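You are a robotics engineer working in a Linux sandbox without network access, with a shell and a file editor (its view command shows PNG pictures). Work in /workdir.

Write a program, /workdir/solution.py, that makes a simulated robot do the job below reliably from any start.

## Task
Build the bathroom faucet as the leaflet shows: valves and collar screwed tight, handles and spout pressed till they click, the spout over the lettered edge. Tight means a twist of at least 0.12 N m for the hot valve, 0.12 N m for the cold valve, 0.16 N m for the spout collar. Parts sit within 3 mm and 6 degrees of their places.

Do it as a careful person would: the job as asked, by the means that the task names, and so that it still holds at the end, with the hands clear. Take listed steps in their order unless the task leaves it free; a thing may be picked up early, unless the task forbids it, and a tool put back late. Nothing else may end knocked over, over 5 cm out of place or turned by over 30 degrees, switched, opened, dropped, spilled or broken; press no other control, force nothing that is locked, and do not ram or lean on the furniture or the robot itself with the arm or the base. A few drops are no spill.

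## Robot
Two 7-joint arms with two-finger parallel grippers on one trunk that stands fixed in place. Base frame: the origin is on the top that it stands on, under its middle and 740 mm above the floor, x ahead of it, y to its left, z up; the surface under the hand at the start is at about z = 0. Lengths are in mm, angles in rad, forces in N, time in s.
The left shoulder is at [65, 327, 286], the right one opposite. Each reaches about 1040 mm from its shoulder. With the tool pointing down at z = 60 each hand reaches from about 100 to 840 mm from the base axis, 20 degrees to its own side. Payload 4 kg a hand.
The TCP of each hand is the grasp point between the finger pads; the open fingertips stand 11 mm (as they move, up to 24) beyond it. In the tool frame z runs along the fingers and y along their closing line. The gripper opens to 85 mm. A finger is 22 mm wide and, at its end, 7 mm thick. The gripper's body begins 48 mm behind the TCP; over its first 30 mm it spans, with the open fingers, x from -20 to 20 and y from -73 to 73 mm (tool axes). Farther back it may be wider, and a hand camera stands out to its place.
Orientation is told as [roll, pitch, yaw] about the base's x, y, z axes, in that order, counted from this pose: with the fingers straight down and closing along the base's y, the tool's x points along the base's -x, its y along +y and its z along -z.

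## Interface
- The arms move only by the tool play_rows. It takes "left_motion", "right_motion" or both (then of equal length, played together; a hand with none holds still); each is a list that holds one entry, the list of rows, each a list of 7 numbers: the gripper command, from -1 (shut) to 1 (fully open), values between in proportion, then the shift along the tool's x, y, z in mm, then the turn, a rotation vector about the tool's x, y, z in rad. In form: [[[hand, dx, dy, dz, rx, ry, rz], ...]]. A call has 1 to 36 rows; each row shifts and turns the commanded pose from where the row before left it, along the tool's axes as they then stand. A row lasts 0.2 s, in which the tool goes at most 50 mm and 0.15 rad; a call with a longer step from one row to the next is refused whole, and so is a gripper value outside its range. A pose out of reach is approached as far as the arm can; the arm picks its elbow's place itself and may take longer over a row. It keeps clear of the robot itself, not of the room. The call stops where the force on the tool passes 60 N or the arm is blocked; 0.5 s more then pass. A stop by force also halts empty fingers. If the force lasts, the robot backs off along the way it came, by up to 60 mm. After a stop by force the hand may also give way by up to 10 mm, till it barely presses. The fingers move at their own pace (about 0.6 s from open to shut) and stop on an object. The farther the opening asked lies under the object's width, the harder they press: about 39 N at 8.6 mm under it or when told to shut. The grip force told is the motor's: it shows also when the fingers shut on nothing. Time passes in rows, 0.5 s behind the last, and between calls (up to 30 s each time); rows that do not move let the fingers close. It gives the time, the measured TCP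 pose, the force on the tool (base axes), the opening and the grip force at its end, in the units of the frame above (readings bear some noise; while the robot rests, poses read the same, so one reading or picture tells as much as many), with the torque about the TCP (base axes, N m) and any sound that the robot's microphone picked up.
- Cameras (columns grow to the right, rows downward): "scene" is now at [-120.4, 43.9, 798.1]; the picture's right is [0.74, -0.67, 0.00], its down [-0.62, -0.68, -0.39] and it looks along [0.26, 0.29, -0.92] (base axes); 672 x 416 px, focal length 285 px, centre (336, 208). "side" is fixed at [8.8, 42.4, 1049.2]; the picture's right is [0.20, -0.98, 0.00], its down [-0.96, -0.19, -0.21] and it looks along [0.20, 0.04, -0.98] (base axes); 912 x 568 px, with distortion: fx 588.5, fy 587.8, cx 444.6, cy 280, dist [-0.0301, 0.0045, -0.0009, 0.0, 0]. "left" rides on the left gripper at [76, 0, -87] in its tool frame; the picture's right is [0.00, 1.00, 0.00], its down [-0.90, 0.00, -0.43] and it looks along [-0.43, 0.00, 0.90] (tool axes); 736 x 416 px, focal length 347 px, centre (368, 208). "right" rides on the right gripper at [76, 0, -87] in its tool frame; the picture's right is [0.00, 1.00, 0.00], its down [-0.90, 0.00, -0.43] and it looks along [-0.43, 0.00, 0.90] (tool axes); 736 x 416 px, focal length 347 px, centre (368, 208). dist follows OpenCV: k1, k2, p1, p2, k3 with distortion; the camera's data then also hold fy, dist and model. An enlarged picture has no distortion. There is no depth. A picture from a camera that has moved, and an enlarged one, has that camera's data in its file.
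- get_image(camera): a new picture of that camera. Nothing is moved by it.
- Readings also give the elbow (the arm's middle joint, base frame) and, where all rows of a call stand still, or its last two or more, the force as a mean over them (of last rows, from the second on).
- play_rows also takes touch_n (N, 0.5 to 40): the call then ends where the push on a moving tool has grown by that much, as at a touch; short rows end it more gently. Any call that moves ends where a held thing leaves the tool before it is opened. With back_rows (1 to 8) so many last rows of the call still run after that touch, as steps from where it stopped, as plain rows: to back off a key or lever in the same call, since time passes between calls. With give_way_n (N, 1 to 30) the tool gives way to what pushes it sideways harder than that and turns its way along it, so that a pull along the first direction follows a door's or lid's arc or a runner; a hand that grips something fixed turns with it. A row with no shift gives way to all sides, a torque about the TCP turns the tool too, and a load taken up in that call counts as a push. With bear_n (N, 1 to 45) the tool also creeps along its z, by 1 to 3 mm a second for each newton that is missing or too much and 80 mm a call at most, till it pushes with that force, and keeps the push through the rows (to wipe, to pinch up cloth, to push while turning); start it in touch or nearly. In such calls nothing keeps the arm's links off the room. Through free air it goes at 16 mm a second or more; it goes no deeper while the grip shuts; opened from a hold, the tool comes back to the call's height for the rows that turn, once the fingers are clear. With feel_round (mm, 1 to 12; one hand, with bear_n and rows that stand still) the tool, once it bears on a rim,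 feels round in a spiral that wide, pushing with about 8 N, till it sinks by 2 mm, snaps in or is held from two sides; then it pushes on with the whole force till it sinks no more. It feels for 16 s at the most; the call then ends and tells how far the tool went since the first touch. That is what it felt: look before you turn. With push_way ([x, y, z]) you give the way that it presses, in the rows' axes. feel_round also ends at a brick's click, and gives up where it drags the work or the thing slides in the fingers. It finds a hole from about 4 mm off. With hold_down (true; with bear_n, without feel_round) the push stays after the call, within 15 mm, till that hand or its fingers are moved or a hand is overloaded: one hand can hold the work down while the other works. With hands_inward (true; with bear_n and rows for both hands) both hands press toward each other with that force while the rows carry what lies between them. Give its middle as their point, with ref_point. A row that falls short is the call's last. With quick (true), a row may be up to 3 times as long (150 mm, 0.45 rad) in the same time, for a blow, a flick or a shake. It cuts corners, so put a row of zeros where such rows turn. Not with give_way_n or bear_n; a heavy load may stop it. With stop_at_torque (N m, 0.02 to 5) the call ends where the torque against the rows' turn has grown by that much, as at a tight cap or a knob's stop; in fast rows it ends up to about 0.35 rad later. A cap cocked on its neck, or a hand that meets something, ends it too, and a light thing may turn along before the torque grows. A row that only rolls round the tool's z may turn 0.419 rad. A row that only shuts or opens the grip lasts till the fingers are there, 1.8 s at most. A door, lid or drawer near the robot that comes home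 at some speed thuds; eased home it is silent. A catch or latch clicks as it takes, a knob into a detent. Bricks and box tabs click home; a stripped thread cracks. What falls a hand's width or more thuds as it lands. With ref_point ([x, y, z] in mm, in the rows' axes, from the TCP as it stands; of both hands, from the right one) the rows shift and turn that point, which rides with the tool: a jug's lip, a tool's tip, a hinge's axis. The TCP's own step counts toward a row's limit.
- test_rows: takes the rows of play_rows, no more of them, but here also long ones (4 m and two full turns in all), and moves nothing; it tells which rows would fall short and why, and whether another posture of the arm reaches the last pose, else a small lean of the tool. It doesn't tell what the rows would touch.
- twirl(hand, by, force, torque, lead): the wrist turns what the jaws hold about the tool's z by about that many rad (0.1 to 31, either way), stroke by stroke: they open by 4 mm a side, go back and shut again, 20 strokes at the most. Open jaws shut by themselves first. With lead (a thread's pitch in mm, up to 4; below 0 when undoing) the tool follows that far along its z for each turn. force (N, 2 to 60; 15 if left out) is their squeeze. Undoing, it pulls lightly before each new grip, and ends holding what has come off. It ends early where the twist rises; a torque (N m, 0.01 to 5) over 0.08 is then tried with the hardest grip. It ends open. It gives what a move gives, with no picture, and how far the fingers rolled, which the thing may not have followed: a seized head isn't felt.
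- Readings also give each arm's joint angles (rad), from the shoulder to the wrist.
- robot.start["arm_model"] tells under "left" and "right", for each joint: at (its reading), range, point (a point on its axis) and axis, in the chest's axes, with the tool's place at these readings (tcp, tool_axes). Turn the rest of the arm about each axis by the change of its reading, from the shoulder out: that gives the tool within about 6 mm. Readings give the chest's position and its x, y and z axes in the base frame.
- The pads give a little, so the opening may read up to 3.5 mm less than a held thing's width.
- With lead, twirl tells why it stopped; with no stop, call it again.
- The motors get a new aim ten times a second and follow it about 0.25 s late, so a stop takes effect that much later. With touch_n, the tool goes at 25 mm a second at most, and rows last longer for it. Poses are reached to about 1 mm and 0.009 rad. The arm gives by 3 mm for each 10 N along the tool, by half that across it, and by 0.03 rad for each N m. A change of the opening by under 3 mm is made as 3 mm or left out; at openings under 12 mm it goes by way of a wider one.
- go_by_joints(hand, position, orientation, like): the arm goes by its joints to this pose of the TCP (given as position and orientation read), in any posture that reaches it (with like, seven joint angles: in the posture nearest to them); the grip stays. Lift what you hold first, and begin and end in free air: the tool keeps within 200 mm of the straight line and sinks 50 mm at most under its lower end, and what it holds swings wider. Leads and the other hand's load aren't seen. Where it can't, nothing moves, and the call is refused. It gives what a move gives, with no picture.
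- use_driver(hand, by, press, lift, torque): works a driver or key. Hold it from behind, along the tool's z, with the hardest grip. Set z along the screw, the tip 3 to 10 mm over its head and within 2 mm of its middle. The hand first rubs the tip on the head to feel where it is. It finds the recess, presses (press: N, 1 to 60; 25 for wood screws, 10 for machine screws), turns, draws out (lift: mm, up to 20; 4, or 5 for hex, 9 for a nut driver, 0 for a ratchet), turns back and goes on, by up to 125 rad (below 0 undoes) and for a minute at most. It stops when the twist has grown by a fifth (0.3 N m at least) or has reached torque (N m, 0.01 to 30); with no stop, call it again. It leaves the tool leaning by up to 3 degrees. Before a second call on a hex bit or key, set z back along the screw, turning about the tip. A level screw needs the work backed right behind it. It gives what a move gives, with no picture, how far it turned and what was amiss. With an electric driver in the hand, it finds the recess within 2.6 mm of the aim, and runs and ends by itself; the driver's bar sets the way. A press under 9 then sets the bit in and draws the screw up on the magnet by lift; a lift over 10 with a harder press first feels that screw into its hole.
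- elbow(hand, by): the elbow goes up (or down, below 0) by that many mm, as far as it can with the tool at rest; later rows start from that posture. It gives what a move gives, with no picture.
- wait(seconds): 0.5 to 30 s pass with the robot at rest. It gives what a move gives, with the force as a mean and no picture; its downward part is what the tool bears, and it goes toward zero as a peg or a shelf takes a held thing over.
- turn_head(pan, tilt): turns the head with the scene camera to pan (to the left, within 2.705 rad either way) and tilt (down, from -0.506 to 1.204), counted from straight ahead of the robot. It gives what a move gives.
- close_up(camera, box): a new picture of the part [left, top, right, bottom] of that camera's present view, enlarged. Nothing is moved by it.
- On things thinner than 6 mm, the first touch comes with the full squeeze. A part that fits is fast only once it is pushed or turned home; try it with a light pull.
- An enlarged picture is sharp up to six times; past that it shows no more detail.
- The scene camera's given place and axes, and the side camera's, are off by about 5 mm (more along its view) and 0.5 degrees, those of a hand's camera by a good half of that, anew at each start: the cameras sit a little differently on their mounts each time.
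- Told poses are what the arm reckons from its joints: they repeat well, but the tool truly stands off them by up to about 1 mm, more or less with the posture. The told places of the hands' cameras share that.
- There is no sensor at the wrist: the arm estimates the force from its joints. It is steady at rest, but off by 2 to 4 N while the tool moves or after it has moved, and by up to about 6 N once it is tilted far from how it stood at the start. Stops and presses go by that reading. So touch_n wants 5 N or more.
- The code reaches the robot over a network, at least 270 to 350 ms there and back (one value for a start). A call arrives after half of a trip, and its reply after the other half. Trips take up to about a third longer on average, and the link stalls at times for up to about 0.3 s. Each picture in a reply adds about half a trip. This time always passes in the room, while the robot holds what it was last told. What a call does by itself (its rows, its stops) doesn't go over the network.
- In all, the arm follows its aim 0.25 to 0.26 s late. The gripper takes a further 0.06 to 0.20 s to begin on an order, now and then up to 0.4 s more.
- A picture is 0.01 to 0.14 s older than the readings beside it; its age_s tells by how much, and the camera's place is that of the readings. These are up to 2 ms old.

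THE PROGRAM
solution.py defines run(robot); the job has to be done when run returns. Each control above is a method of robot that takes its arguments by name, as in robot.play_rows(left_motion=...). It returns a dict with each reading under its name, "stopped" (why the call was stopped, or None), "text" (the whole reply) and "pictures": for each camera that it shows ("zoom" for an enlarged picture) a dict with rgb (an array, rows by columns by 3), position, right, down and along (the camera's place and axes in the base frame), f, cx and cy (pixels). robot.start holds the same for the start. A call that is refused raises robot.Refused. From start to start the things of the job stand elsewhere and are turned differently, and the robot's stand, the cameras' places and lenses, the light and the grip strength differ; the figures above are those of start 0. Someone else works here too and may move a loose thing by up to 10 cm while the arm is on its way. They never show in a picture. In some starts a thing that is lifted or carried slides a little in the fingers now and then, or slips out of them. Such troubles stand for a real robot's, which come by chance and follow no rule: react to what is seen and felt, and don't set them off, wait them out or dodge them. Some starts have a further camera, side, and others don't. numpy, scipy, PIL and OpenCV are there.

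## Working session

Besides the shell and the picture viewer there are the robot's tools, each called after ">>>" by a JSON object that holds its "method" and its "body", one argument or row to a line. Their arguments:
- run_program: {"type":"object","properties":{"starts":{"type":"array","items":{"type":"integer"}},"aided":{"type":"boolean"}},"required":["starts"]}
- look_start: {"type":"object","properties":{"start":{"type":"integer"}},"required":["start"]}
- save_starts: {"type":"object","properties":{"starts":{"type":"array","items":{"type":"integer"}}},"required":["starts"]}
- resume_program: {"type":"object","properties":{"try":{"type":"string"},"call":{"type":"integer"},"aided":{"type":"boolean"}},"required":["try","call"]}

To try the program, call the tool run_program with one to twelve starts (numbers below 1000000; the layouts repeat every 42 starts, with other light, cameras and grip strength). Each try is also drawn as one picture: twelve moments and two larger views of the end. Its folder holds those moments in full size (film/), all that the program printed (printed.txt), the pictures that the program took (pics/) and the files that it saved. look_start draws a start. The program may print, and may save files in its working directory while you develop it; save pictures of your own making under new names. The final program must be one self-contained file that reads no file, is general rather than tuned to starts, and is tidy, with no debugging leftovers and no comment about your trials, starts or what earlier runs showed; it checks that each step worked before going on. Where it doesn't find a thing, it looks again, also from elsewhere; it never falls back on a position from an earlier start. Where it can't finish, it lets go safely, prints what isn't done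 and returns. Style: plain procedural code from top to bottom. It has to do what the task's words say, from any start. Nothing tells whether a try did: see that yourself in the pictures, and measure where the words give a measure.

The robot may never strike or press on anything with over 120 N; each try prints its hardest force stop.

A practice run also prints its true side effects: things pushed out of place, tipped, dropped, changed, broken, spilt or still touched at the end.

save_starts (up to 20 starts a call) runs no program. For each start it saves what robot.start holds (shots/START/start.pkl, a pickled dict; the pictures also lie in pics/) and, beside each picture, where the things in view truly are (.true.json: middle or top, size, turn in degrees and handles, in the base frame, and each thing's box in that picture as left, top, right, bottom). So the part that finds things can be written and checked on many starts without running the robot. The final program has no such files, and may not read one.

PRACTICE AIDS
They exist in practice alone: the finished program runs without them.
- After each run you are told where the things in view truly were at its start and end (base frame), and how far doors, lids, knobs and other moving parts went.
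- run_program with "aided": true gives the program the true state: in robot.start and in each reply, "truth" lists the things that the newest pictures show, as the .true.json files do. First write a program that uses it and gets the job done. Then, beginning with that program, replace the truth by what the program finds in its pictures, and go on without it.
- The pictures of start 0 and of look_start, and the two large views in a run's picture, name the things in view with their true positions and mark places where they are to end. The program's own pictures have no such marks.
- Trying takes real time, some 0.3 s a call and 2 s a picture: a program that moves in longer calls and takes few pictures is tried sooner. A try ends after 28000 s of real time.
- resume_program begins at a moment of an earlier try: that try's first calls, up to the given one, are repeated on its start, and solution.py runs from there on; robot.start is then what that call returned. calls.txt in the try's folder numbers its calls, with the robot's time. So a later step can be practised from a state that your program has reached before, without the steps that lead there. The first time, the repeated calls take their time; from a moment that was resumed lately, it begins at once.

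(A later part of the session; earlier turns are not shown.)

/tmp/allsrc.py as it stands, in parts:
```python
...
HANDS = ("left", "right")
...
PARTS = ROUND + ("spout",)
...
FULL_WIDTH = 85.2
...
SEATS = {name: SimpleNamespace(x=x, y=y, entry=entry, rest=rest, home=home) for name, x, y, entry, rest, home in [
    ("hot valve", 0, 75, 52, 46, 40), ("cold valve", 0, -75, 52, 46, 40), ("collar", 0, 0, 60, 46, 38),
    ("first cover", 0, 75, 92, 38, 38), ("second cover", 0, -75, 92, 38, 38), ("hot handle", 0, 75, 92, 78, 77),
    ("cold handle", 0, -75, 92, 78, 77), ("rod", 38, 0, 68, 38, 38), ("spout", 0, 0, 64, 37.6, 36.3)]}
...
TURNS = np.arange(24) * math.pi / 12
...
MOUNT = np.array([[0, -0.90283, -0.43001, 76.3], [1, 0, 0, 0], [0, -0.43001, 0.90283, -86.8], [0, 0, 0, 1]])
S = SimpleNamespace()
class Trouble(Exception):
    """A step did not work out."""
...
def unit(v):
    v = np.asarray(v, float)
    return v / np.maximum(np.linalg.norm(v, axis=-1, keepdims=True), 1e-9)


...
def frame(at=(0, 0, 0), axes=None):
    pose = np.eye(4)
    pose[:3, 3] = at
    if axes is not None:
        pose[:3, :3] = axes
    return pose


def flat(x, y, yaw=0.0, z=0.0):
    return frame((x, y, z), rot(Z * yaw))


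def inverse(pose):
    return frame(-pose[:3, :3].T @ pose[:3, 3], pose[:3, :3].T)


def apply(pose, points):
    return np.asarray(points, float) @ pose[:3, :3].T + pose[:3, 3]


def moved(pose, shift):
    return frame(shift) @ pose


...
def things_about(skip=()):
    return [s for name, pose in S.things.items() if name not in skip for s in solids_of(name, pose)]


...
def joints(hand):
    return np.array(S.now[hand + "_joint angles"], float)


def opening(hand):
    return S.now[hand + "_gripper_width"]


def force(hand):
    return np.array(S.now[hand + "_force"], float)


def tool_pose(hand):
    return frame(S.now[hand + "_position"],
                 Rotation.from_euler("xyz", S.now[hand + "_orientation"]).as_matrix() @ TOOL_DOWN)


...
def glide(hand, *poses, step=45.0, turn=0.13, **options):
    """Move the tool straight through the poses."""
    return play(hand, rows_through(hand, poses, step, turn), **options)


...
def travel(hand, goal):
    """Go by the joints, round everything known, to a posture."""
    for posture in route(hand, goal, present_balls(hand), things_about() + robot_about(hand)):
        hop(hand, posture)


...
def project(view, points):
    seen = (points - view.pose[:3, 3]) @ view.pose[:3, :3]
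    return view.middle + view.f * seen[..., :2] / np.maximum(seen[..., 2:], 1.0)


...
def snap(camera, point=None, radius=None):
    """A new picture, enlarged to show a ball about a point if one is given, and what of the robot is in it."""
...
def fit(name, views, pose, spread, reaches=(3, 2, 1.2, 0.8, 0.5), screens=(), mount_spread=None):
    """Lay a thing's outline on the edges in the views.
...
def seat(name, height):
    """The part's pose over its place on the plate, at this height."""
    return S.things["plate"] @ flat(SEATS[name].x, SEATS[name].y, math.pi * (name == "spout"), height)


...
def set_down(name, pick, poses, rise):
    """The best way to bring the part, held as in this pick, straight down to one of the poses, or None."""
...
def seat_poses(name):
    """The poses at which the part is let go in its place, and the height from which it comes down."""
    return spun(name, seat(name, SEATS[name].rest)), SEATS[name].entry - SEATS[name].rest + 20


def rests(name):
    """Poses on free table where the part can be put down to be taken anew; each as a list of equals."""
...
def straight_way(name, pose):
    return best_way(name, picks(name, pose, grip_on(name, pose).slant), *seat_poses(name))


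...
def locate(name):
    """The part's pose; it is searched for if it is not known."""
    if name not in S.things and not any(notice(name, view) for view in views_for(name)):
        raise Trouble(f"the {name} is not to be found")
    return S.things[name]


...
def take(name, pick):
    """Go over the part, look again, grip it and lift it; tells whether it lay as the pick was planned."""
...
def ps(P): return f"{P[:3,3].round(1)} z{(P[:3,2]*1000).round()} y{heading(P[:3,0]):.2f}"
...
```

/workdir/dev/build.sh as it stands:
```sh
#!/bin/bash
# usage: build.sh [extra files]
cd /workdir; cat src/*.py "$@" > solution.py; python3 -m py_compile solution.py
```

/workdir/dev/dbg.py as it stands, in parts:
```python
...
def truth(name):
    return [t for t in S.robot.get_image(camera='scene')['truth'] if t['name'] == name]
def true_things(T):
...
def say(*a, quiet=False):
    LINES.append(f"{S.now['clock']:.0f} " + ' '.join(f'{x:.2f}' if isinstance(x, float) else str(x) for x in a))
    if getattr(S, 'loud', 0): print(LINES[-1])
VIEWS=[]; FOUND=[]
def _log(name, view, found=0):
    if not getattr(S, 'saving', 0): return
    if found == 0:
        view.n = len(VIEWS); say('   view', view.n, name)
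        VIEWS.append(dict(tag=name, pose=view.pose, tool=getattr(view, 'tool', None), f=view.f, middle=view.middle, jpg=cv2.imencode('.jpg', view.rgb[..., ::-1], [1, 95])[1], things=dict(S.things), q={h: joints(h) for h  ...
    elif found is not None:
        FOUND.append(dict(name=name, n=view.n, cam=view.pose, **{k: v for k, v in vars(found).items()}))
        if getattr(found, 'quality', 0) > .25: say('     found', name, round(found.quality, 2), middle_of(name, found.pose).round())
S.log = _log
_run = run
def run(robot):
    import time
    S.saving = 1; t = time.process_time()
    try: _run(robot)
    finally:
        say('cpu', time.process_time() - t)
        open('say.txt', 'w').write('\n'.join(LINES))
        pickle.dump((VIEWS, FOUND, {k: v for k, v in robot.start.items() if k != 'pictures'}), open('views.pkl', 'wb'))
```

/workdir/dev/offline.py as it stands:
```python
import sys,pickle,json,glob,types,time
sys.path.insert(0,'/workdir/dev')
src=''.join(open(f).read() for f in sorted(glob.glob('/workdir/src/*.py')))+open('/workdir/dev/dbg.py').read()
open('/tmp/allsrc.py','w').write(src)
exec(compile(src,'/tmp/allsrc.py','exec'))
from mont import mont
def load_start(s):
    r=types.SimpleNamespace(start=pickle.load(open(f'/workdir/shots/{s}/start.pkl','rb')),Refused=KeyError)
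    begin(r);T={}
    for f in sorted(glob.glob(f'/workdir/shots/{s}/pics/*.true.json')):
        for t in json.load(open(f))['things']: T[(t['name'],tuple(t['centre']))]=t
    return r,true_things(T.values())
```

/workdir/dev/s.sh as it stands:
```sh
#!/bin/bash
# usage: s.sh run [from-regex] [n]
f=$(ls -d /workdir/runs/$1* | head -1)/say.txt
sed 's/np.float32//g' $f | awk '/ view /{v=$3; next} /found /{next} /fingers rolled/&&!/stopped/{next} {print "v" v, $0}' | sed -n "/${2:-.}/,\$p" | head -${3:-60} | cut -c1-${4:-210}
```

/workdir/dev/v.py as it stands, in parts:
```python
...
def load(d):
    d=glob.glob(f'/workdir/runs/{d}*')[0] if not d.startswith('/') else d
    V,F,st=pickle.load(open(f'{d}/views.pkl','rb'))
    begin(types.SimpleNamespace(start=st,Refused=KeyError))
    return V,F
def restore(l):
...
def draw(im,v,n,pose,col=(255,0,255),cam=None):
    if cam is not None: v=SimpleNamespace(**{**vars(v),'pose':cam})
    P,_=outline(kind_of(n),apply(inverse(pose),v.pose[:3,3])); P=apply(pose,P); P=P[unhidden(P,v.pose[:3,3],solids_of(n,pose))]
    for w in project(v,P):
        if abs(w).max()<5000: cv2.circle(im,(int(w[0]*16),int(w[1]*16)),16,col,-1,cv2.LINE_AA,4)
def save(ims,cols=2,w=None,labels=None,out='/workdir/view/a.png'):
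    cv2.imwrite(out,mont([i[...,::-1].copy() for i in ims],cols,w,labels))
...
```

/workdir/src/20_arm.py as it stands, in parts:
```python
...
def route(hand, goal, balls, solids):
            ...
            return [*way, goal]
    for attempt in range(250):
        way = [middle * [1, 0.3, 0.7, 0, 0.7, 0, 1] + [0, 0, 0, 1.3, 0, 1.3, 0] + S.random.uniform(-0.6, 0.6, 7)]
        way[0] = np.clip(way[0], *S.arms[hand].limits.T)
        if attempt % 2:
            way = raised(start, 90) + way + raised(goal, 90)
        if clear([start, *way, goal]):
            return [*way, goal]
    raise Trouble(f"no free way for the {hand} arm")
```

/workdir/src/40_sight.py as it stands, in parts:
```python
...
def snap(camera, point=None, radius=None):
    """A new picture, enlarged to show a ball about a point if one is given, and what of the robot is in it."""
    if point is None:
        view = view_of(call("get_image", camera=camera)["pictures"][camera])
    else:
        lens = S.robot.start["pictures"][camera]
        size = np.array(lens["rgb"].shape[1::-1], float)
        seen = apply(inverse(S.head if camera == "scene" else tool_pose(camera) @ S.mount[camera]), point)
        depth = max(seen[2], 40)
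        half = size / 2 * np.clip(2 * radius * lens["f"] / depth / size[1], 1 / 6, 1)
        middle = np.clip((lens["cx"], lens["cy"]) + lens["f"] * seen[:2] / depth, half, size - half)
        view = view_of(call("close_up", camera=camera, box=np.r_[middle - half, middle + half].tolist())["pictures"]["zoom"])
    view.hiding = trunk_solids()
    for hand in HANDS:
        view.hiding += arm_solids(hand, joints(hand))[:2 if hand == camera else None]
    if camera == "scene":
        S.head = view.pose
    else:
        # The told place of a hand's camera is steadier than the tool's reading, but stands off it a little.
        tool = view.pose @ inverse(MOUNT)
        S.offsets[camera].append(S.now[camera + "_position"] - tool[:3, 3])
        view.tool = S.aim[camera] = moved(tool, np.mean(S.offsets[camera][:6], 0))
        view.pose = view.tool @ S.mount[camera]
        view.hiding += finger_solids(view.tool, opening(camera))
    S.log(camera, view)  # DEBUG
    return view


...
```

View /workdir/view/a.png

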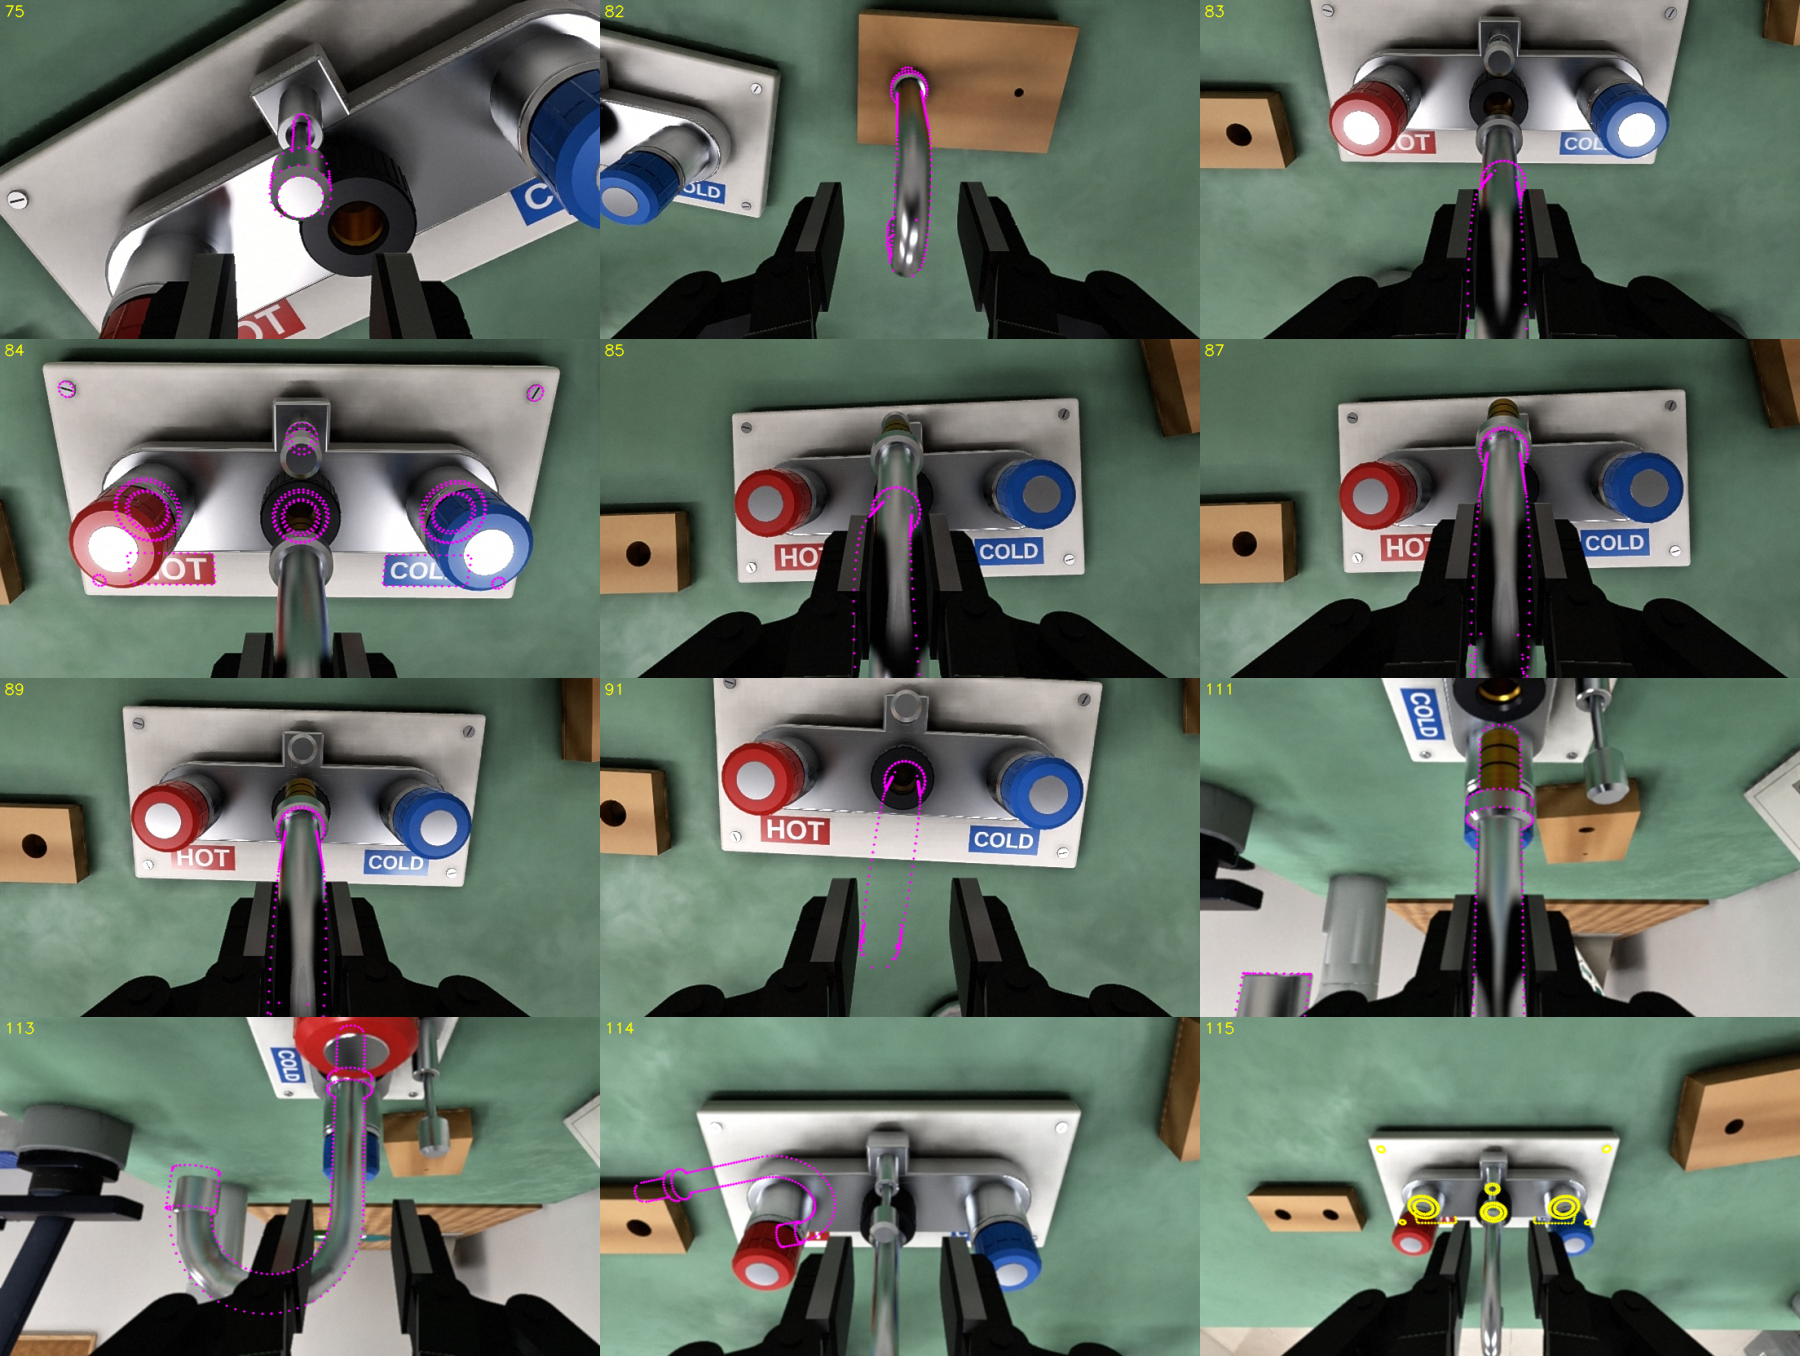

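```bash
cd /workdir/dev && cat > k2.py <<'E'
from v import *
V,F=load('021_start8'); ims=[]
print([(k,V[k]['tag']) for k in range(113,130)])
for k in (113,114,110):
    v=restore(V[k]); im=v.rgb.copy(); P=seat('spout',37.6) if k>112 else [f for f in F if f['n']==k][-1]['pose']
    if k==113: P=fit('spout',[v],P,(1,1,1,.01,.01,.03),(2,1.2,.8,.5),things_about(['spout','wall'])); print(P.match,ps(inverse(S.things['plate'])@P.pose)); P=P.pose
    draw(im,v,'spout',P); ims.append(im)
v=restore(V[83]); im=v.rgb.copy(); v.pose=S.mount['right']; draw(im,v,'spout',S.held.in_tool); ims.append(im); print(S.held.in_tool)
save(ims,2,900)
E
python3 k2.py
```

```text
[(113, 'left'), (114, 'left'), (115, 'left'), (116, 'scene'), (117, 'scene'), (118, 'scene'), (119, 'scene'), (120, 'scene'), (121, 'scene'), (122, 'scene'), (123, 'scene'), (124, 'scene'), (125, 'scene'), (126, 'left'), (127, 'left'), (128, 'left'), (129, 'left')]
0.40580627 [-1.1 -0.2 37.1] z[  -5.    1. 1000.] y3.13
[[ -1.    -0.    -0.    -0.01]
 [ -0.     1.     0.    -0.32]
 [ -0.     0.    -1.   122.76]
 [  0.     0.     0.     1.  ]]
```

View /workdir/view/a.png

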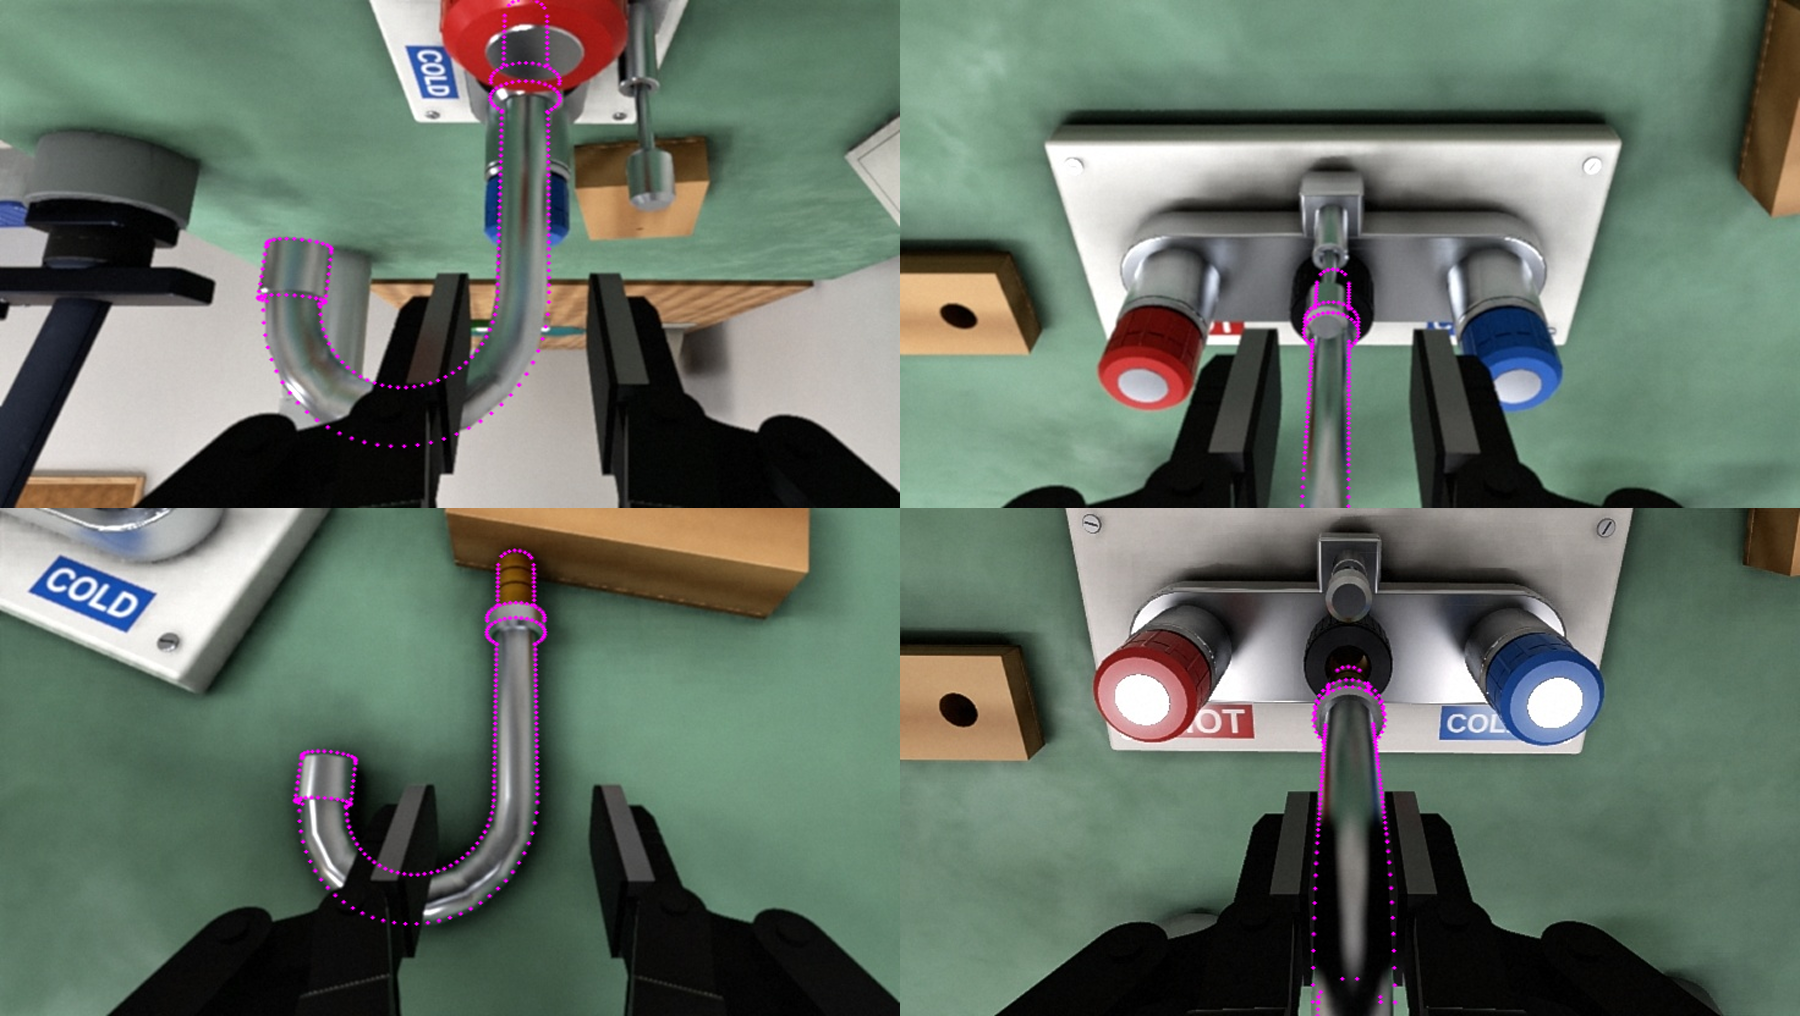

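```bash
cd /workdir && python3 - <<'E'
p='dev/dbg.py'; s=open(p).read()
s=s.replace("table=getattr(S, 'table', None)))","table=getattr(S, 'table', None), plates=dict(S.plates), offsets={h: list(o) for h, o in S.offsets.items()}, done=list(S.done), truth=S.now.get('truth'), last_seen=dict(S.last_seen)))")
s=s.replace("pickle.dump((VIEWS, FOUND, {k: v for k, v in robot.start.items() if k != 'pictures'}), open('views.pkl', 'wb'))","pickle.dump((VIEWS, FOUND, {k: ({c: dict(p, rgb=p['rgb'].shape) for c, p in v.items()} if k == 'pictures' else v) for k, v in S.robot.start.items()}), open('views.pkl', 'wb'))\n        pickle.dump(NOTES, open('notes.pkl', 'wb'))")
s=s.replace("S.log = _log","""S.log = _log
NOTES=[]
def note(what, **k):
    NOTES.append(dict(what=what, clock=S.now['clock'], things=dict(S.things), q={h: joints(h) for h in HANDS}, w={h: opening(h) for h in HANDS}, held=S.held and dict(vars(S.held)), **k)); say('   note', len(NOTES) - 1, what)""")
open(p,'w').write(s)
p='src/20_arm.py'; s=open(p).read()
s=s.replace('''    raise Trouble(f"no free way''','''    note("route", hand=hand, goal=goal, balls=balls, solids=solids)  # DEBUG
    raise Trouble(f"no free way''')
open(p,'w').write(s)
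E
cat > dev/resume.py <<'E'
# usage: resume.py run:view:first_part ...  -> /tmp/resume_state.py (to be appended last); prints the calls to resume at
import sys,glob,pickle,base64,zlib,numpy as np
states=[]
for a in sys.argv[1:]:
    d,k,part=a.split(':'); d=glob.glob(f'/workdir/runs/{d}*')[0]; V,F,st=pickle.load(open(d+'/views.pkl','rb')); l=dict(V[int(k)])
    if 'pictures' not in st:
        st0=pickle.load(open(f"/workdir/shots/{int(d.split('start')[1])}/start.pkl",'rb')); st['pictures']={c:dict(p,rgb=p['rgb'].shape) for c,p in st0['pictures'].items()}
    calls=[x.split() for x in open(d+'/calls.txt') if x[0].isdigit()]
    call=min((c for c in calls if c[3] in('close_up','get_image')),key=lambda c:abs(float(c[1])-l['clock']))[0]
    for key in ('jpg','hiding','truth'): l.pop(key,None)
    l['part']=part.replace('_',' '); l['start']=st; states.append(l); print(d.split('/')[-1],'call',call)
blob=base64.b85encode(zlib.compress(pickle.dumps(states)))
open('/tmp/resume_state.py','w').write(f'''
import base64, zlib
_STATES = pickle.loads(zlib.decompress(base64.b85decode({blob!r})))
class _Proxy:
    def __init__(self, robot, start): self._r, self.start = robot, start
    def __getattr__(self, k): return getattr(self._r, k)
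_begin = begin
def begin(robot):
    global PARTS_LEFT
    l = min(_STATES, key=lambda l: sum(np.abs(l['q'][h] - robot.start[h + '_joint angles']).sum() for h in HANDS))
    st = dict(l['start']); st['pictures'] = {{c: dict(p, rgb=np.zeros(p['rgb'])) for c, p in st['pictures'].items()}}
    _begin(_Proxy(robot, st)); S.now = robot.start
    S.things, S.mount, S.table, S.toppled = l['things'], l['mount'], l['table'], l['toppled']
    S.plates = l.get('plates') or {{h: S.things['plate'] for h in HANDS if not np.allclose(S.mount[h], MOUNT)}}
    S.offsets = l.get('offsets') or S.offsets; S.last_seen = l.get('last_seen') or {{}}
    S.held = l['held'] and SimpleNamespace(**l['held'])
    S.done = list(PARTS[:PARTS.index(l['part'])]); S.skip = list(S.done)
    for n in S.done: S.things[n] = seat(n, SEATS[n].home)
    for h in HANDS: S.aim[h] = tool_pose(h); S.grip[h] = -1 if S.held and S.held.hand == h else 2 * opening(h) / FULL_WIDTH - 1
def survey(): pass
_install = install
def install(name):
    if name not in S.skip: _install(name)
''')
E
for r in 021_start2 021_start11 021_start9; do dev/s.sh $r " rod " 7 130 | grep seat | head -1; done
```

```text
v67 1011   seat 0.6 0.50 1.00 [43.8  3.1 42.4] z[-105.  -62.  992.] y-0.00
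v66 975   seat 0.71 0.56 1.00 [34.5  2.  39.6] z[ 58. -31. 998.] y0.00
v86 1095   seat 0.65 0.53 1.00 [34.9  1.4 41.7] z[ 42. -15. 999.] y0.00
```

```bash
cd /workdir && cat > dev/exp_h.py <<'E'

def install(name):
    if name != 'spout': return
    pose = locate(name); way = straight_way(name, pose); take(name, way.pick); held = S.held; hand = held.hand
    poses, rise = seat_poses(name); place = set_down(name, held, poses, rise)
    def shots():
        travel(hand, place.posture)
        snap(hand, apply(S.aim[hand] @ held.in_tool, (0, 0, 30)), 45)
        say([t for t in S.now['truth'] if 'faucet spout' in t['name']])
    shots()
    rest = next(rests(name))[0][:3, 3] * (1, 1, 0)
    down = set_down(name, held, [flat(*rest[:2], a) for a in TURNS], 45)
    for dx, dz in ((6, 3), (8, 3), (-20, 3), (-12, 3), (10, 12), (-10, 12)):
        travel(hand, down.posture); glide(hand, moved(down.at, Z * 20)); glide(hand, moved(down.at, -Z * 20), touch_n=8)
        glide(hand, moved(S.aim[hand], -Z * dz), step=3)
        glide(hand, S.aim[hand] @ frame((dx, 0, 0)), step=3); say(force(hand))
        glide(hand, down.above)
        snap(hand, apply(S.aim[hand] @ held.in_tool, (0, 0, 30)), 45)
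        shots()
    S.held = None
    raise Trouble('end')
E
python3 dev/resume.py 021_start2:67:spout 021_start11:66:spout 021_start9:86:spout 021_start8:80:spout && dev/build.sh dev/dbg.py /tmp/resume_state.py dev/exp_h.py
```

```text
021_start2 call 363
021_start11 call 359
021_start9 call 404
021_start8 call 380
```

>>> {"method": "resume_program", "body": {
  "try": "021_start11",
  "call": 359,
  "aided": true
}}

```text
start 11: the program ran to its end; ended at 1129 s after 82 calls; force stops 0; side effects: tap spout is still touched; picture: runs/022_start11/film.png
truly, at the start (base frame, mm): valve cover middle [350.0, 168.0, 19.0], turned -22.0 degrees; valve cover middle [290.0, 325.0, 19.0], turned -97.0 degrees; plug rod middle [225.0, -119.0, 41.0], turned -70.0 degrees; hot valve middle [163.0, 201.0, 12.0], turned 135.0 degrees; hot faucet handle middle [53.0, 124.0, 13.0], turned 112.0 degrees; cold valve middle [165.0, 115.0, 12.0], turned -9.0 degrees; cold faucet handle middle [375.0, 76.0, 13.0], turned -155.0 degrees; spout collar middle [339.0, 417.0, 13.0], turned 25.0 degrees; faucet spout middle [166.0, -61.0, 80.0], turned -70.0 degrees; leaflet middle [584.0, 169.0, 133.0], turned -84.0 degrees; valve block middle [212.0, 365.0, 10.0], turned -90.0 degrees; spout block middle [211.0, -82.0, 17.0], turned -70.0 degrees
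truly, at the end (base frame, mm): valve cover middle [253.0, 205.0, 57.0], turned -37.0 degrees; valve cover middle [252.0, 55.0, 57.0], turned -115.0 degrees; plug rod middle [289.0, 130.0, 74.0], turned -79.0 degrees; hot valve middle [252.0, 205.0, 66.0], turned -141.0 degrees; hot faucet handle middle [252.0, 205.0, 90.0], turned 97.0 degrees; cold valve middle [252.0, 55.0, 66.0], turned -58.0 degrees; cold faucet handle middle [252.0, 55.0, 90.0], turned -139.0 degrees; spout collar middle [252.0, 130.0, 52.0], turned -31.0 degrees; faucet spout middle [439.0, -332.0, 846.0], turned -180.0 degrees
Stopped: end. Not done: spout.
```

```bash
cd /workdir; cut -c1-220 runs/022_start11/say.txt | grep -v found | head -50; cd dev; python3 v.py 022_start11 2,3,4,5,6,7,8,9,10,11,12,13 raw
```

```text
997 survey [] [-364.38 -692.43  463.93  687.77]
1002    view 0 right
1002    view 1 right
1002   seen [193.9 -50.9   5.4] z[   0.    0. 1000.] y-2.78 off 5.50 0.04
1017    view 2 right
1017 [{'name': 'faucet spout', 'centre': [221.0, 130.0, 158.0], 'size': [24.0, 92.0, 147.0], 'yaw': -90.0, 'tilt': 1, 'foot_top_z': [84.0, 233.0]}]
1027 [-5.6  0.7  5.3]
1028    view 3 right
1033    view 4 right
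1033 [{'name': 'faucet spout', 'centre': [224.0, 130.0, 155.0], 'size': [24.0, 92.0, 147.0], 'yaw': -90.0, 'tilt': 6, 'foot_top_z': [78.0, 233.0]}]
1043 [-2.8  2.3  3.9]
1045    view 5 right
1050    view 6 right
1050 [{'name': 'faucet spout', 'centre': [227.0, 129.0, 153.0], 'size': [24.0, 92.0, 147.0], 'yaw': -90.0, 'tilt': 10, 'foot_top_z': [72.0, 233.0]}]
1061 [-0.6 -2.9  4.6]
1062    view 7 right
1067    view 8 right
1067 [{'name': 'faucet spout', 'centre': [242.0, 131.0, 146.0], 'size': [24.0, 92.0, 147.0], 'yaw': -90.0, 'tilt': 31, 'foot_top_z': [59.0, 233.0]}]
1078 [-2.4 -2.7 -0.9]
1079    view 9 right
1084    view 10 right
1084 [{'name': 'faucet spout', 'centre': [243.0, 130.0, 145.0], 'size': [24.0, 92.0, 147.0], 'yaw': -90.0, 'tilt': 35, 'foot_top_z': [58.0, 231.0]}]
1096 [-3.6 -0.1  2.2]
1097    view 11 right
1103    view 12 right
1103 [{'name': 'faucet spout', 'centre': [254.0, 130.0, 143.0], 'size': [24.0, 92.0, 147.0], 'yaw': -90.0, 'tilt': 49, 'foot_top_z': [60.0, 226.0]}]
1117 [-1.7 -2.5 -0.1]
1118    view 13 right
1123    view 14 right
1123 [{'name': 'faucet spout', 'centre': [254.0, 130.0, 142.0], 'size': [24.0, 92.0, 147.0], 'yaw': -90.0, 'tilt': 50, 'foot_top_z': [60.0, 225.0]}]
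1129 cpu 3.15
```

View /workdir/view/a.png

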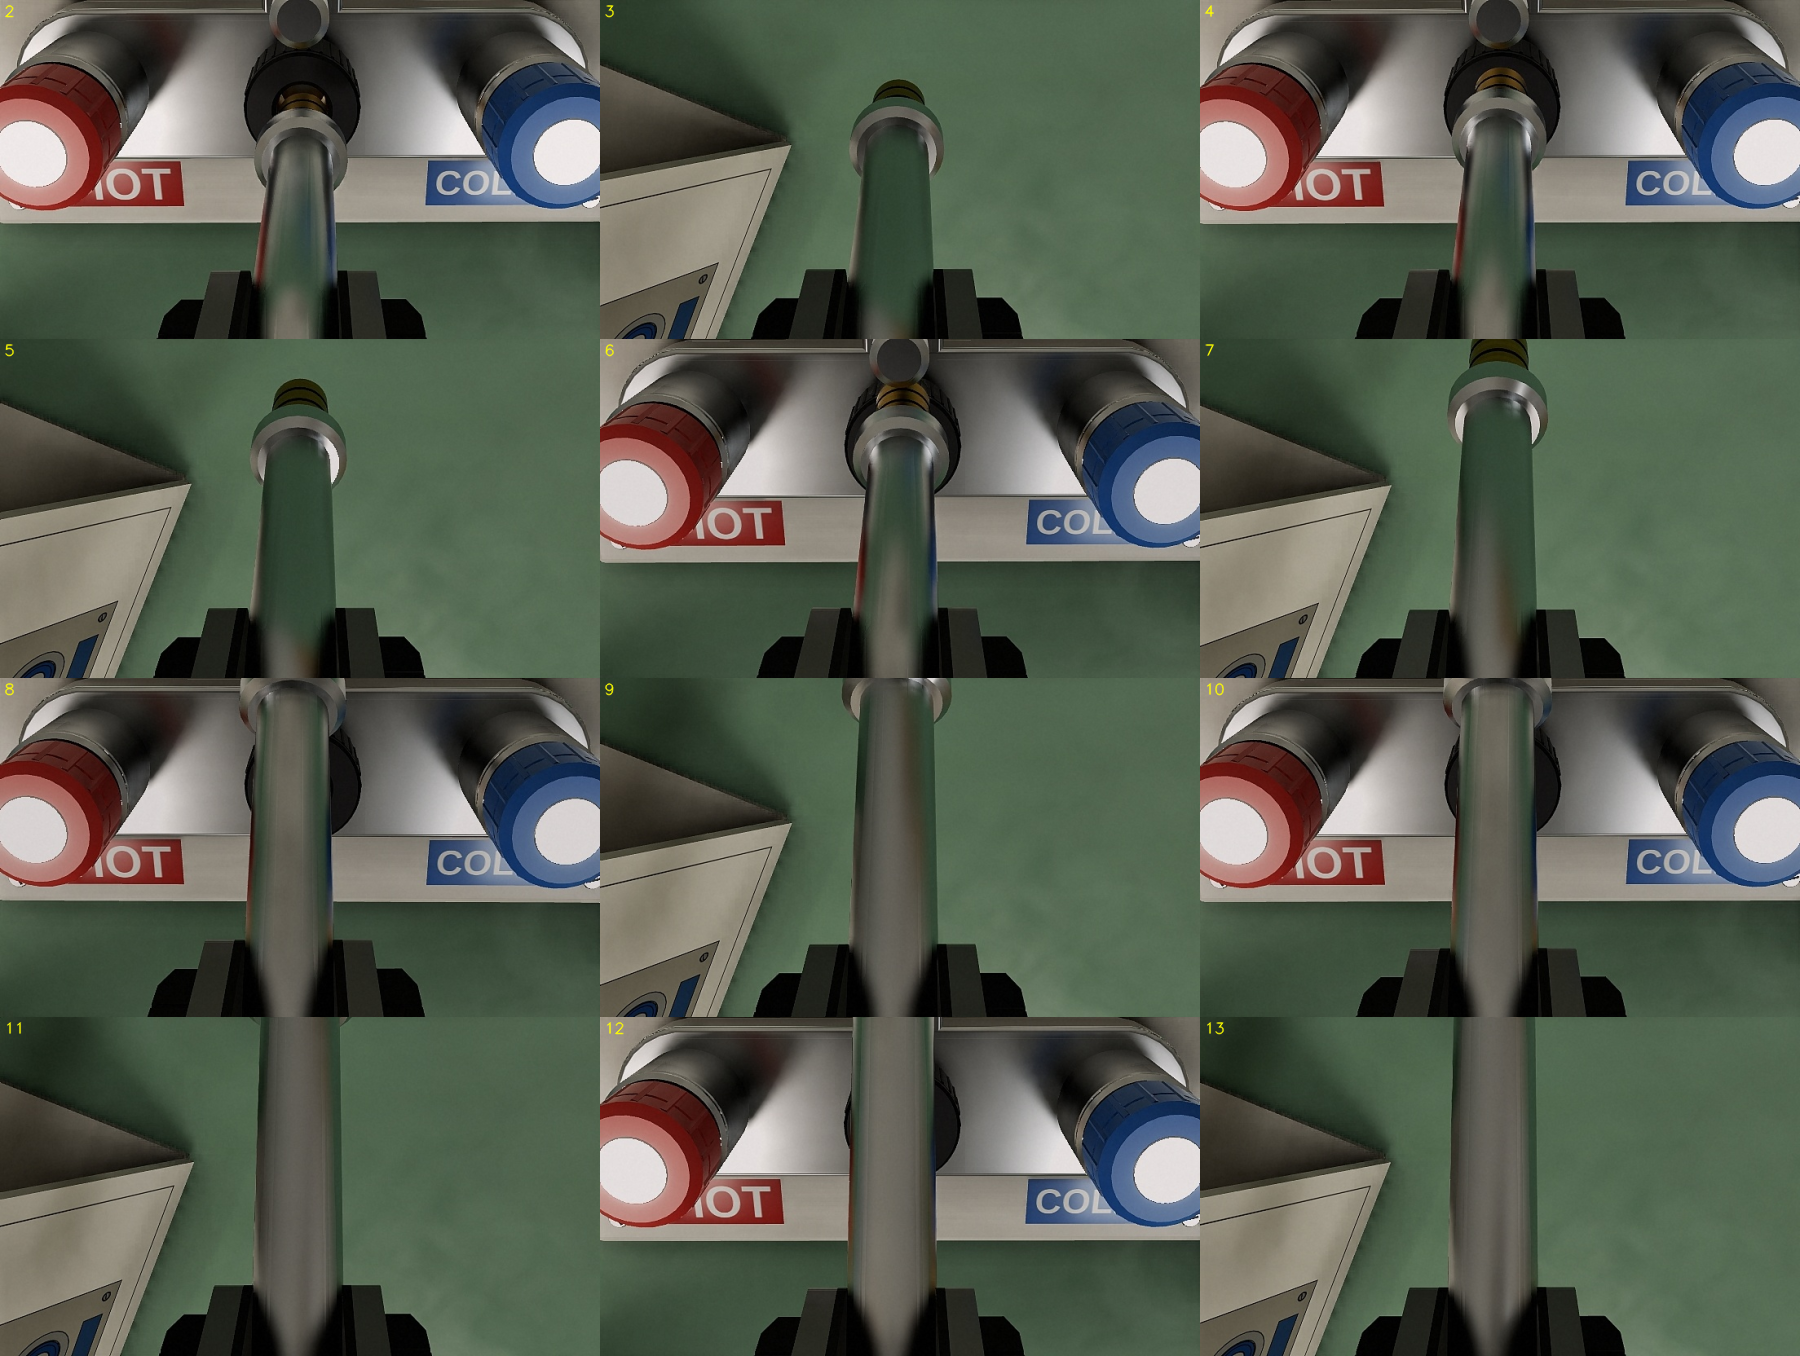

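```bash
cd /workdir/dev && cat > k3.py <<'E'
from v import *
V,F=load('021_start8'); ims=[]
v=restore(V[111]); f=[f for f in F if f['n']==111][-1]; v.pose=f['cam']; P=f['pose']
# rectified side view of the lower end in the plane through the axis facing the camera
eye=apply(inverse(P),v.pose[:3,3]); side=unit(np.cross(eye,Z)); front=np.cross(Z,side)
zz,xx=np.meshgrid(np.arange(48,-6,-.1),np.arange(-15,15,.1),indexing='ij')
for r in (7.7,12):
    pts=apply(P,xx[...,None]*side+zz[...,None]*Z+np.sqrt(np.maximum(r*r-xx**2,0))[...,None]*front)
    im=cv2.remap(v.rgb,project(v,pts).astype(np.float32),None,cv2.INTER_CUBIC); im=np.clip(im*1.5,0,255).astype(np.uint8)
    for z in range(0,48,5): cv2.putText(im,f'-{z}',(0,int((48-z)*10)+4),0,.4,(255,255,0))
    ims.append(im)
V,F=load('022_start11')
for k in (3,5):
    v=restore(V[k]); ims.append(cv2.resize(np.clip(v.rgb[20:220,270:470]*2.,0,255).astype(np.uint8),(540,540),interpolation=cv2.INTER_CUBIC))
save([np.hstack(ims)],1)
E
python3 k3.py
```

```text
(no output)
```

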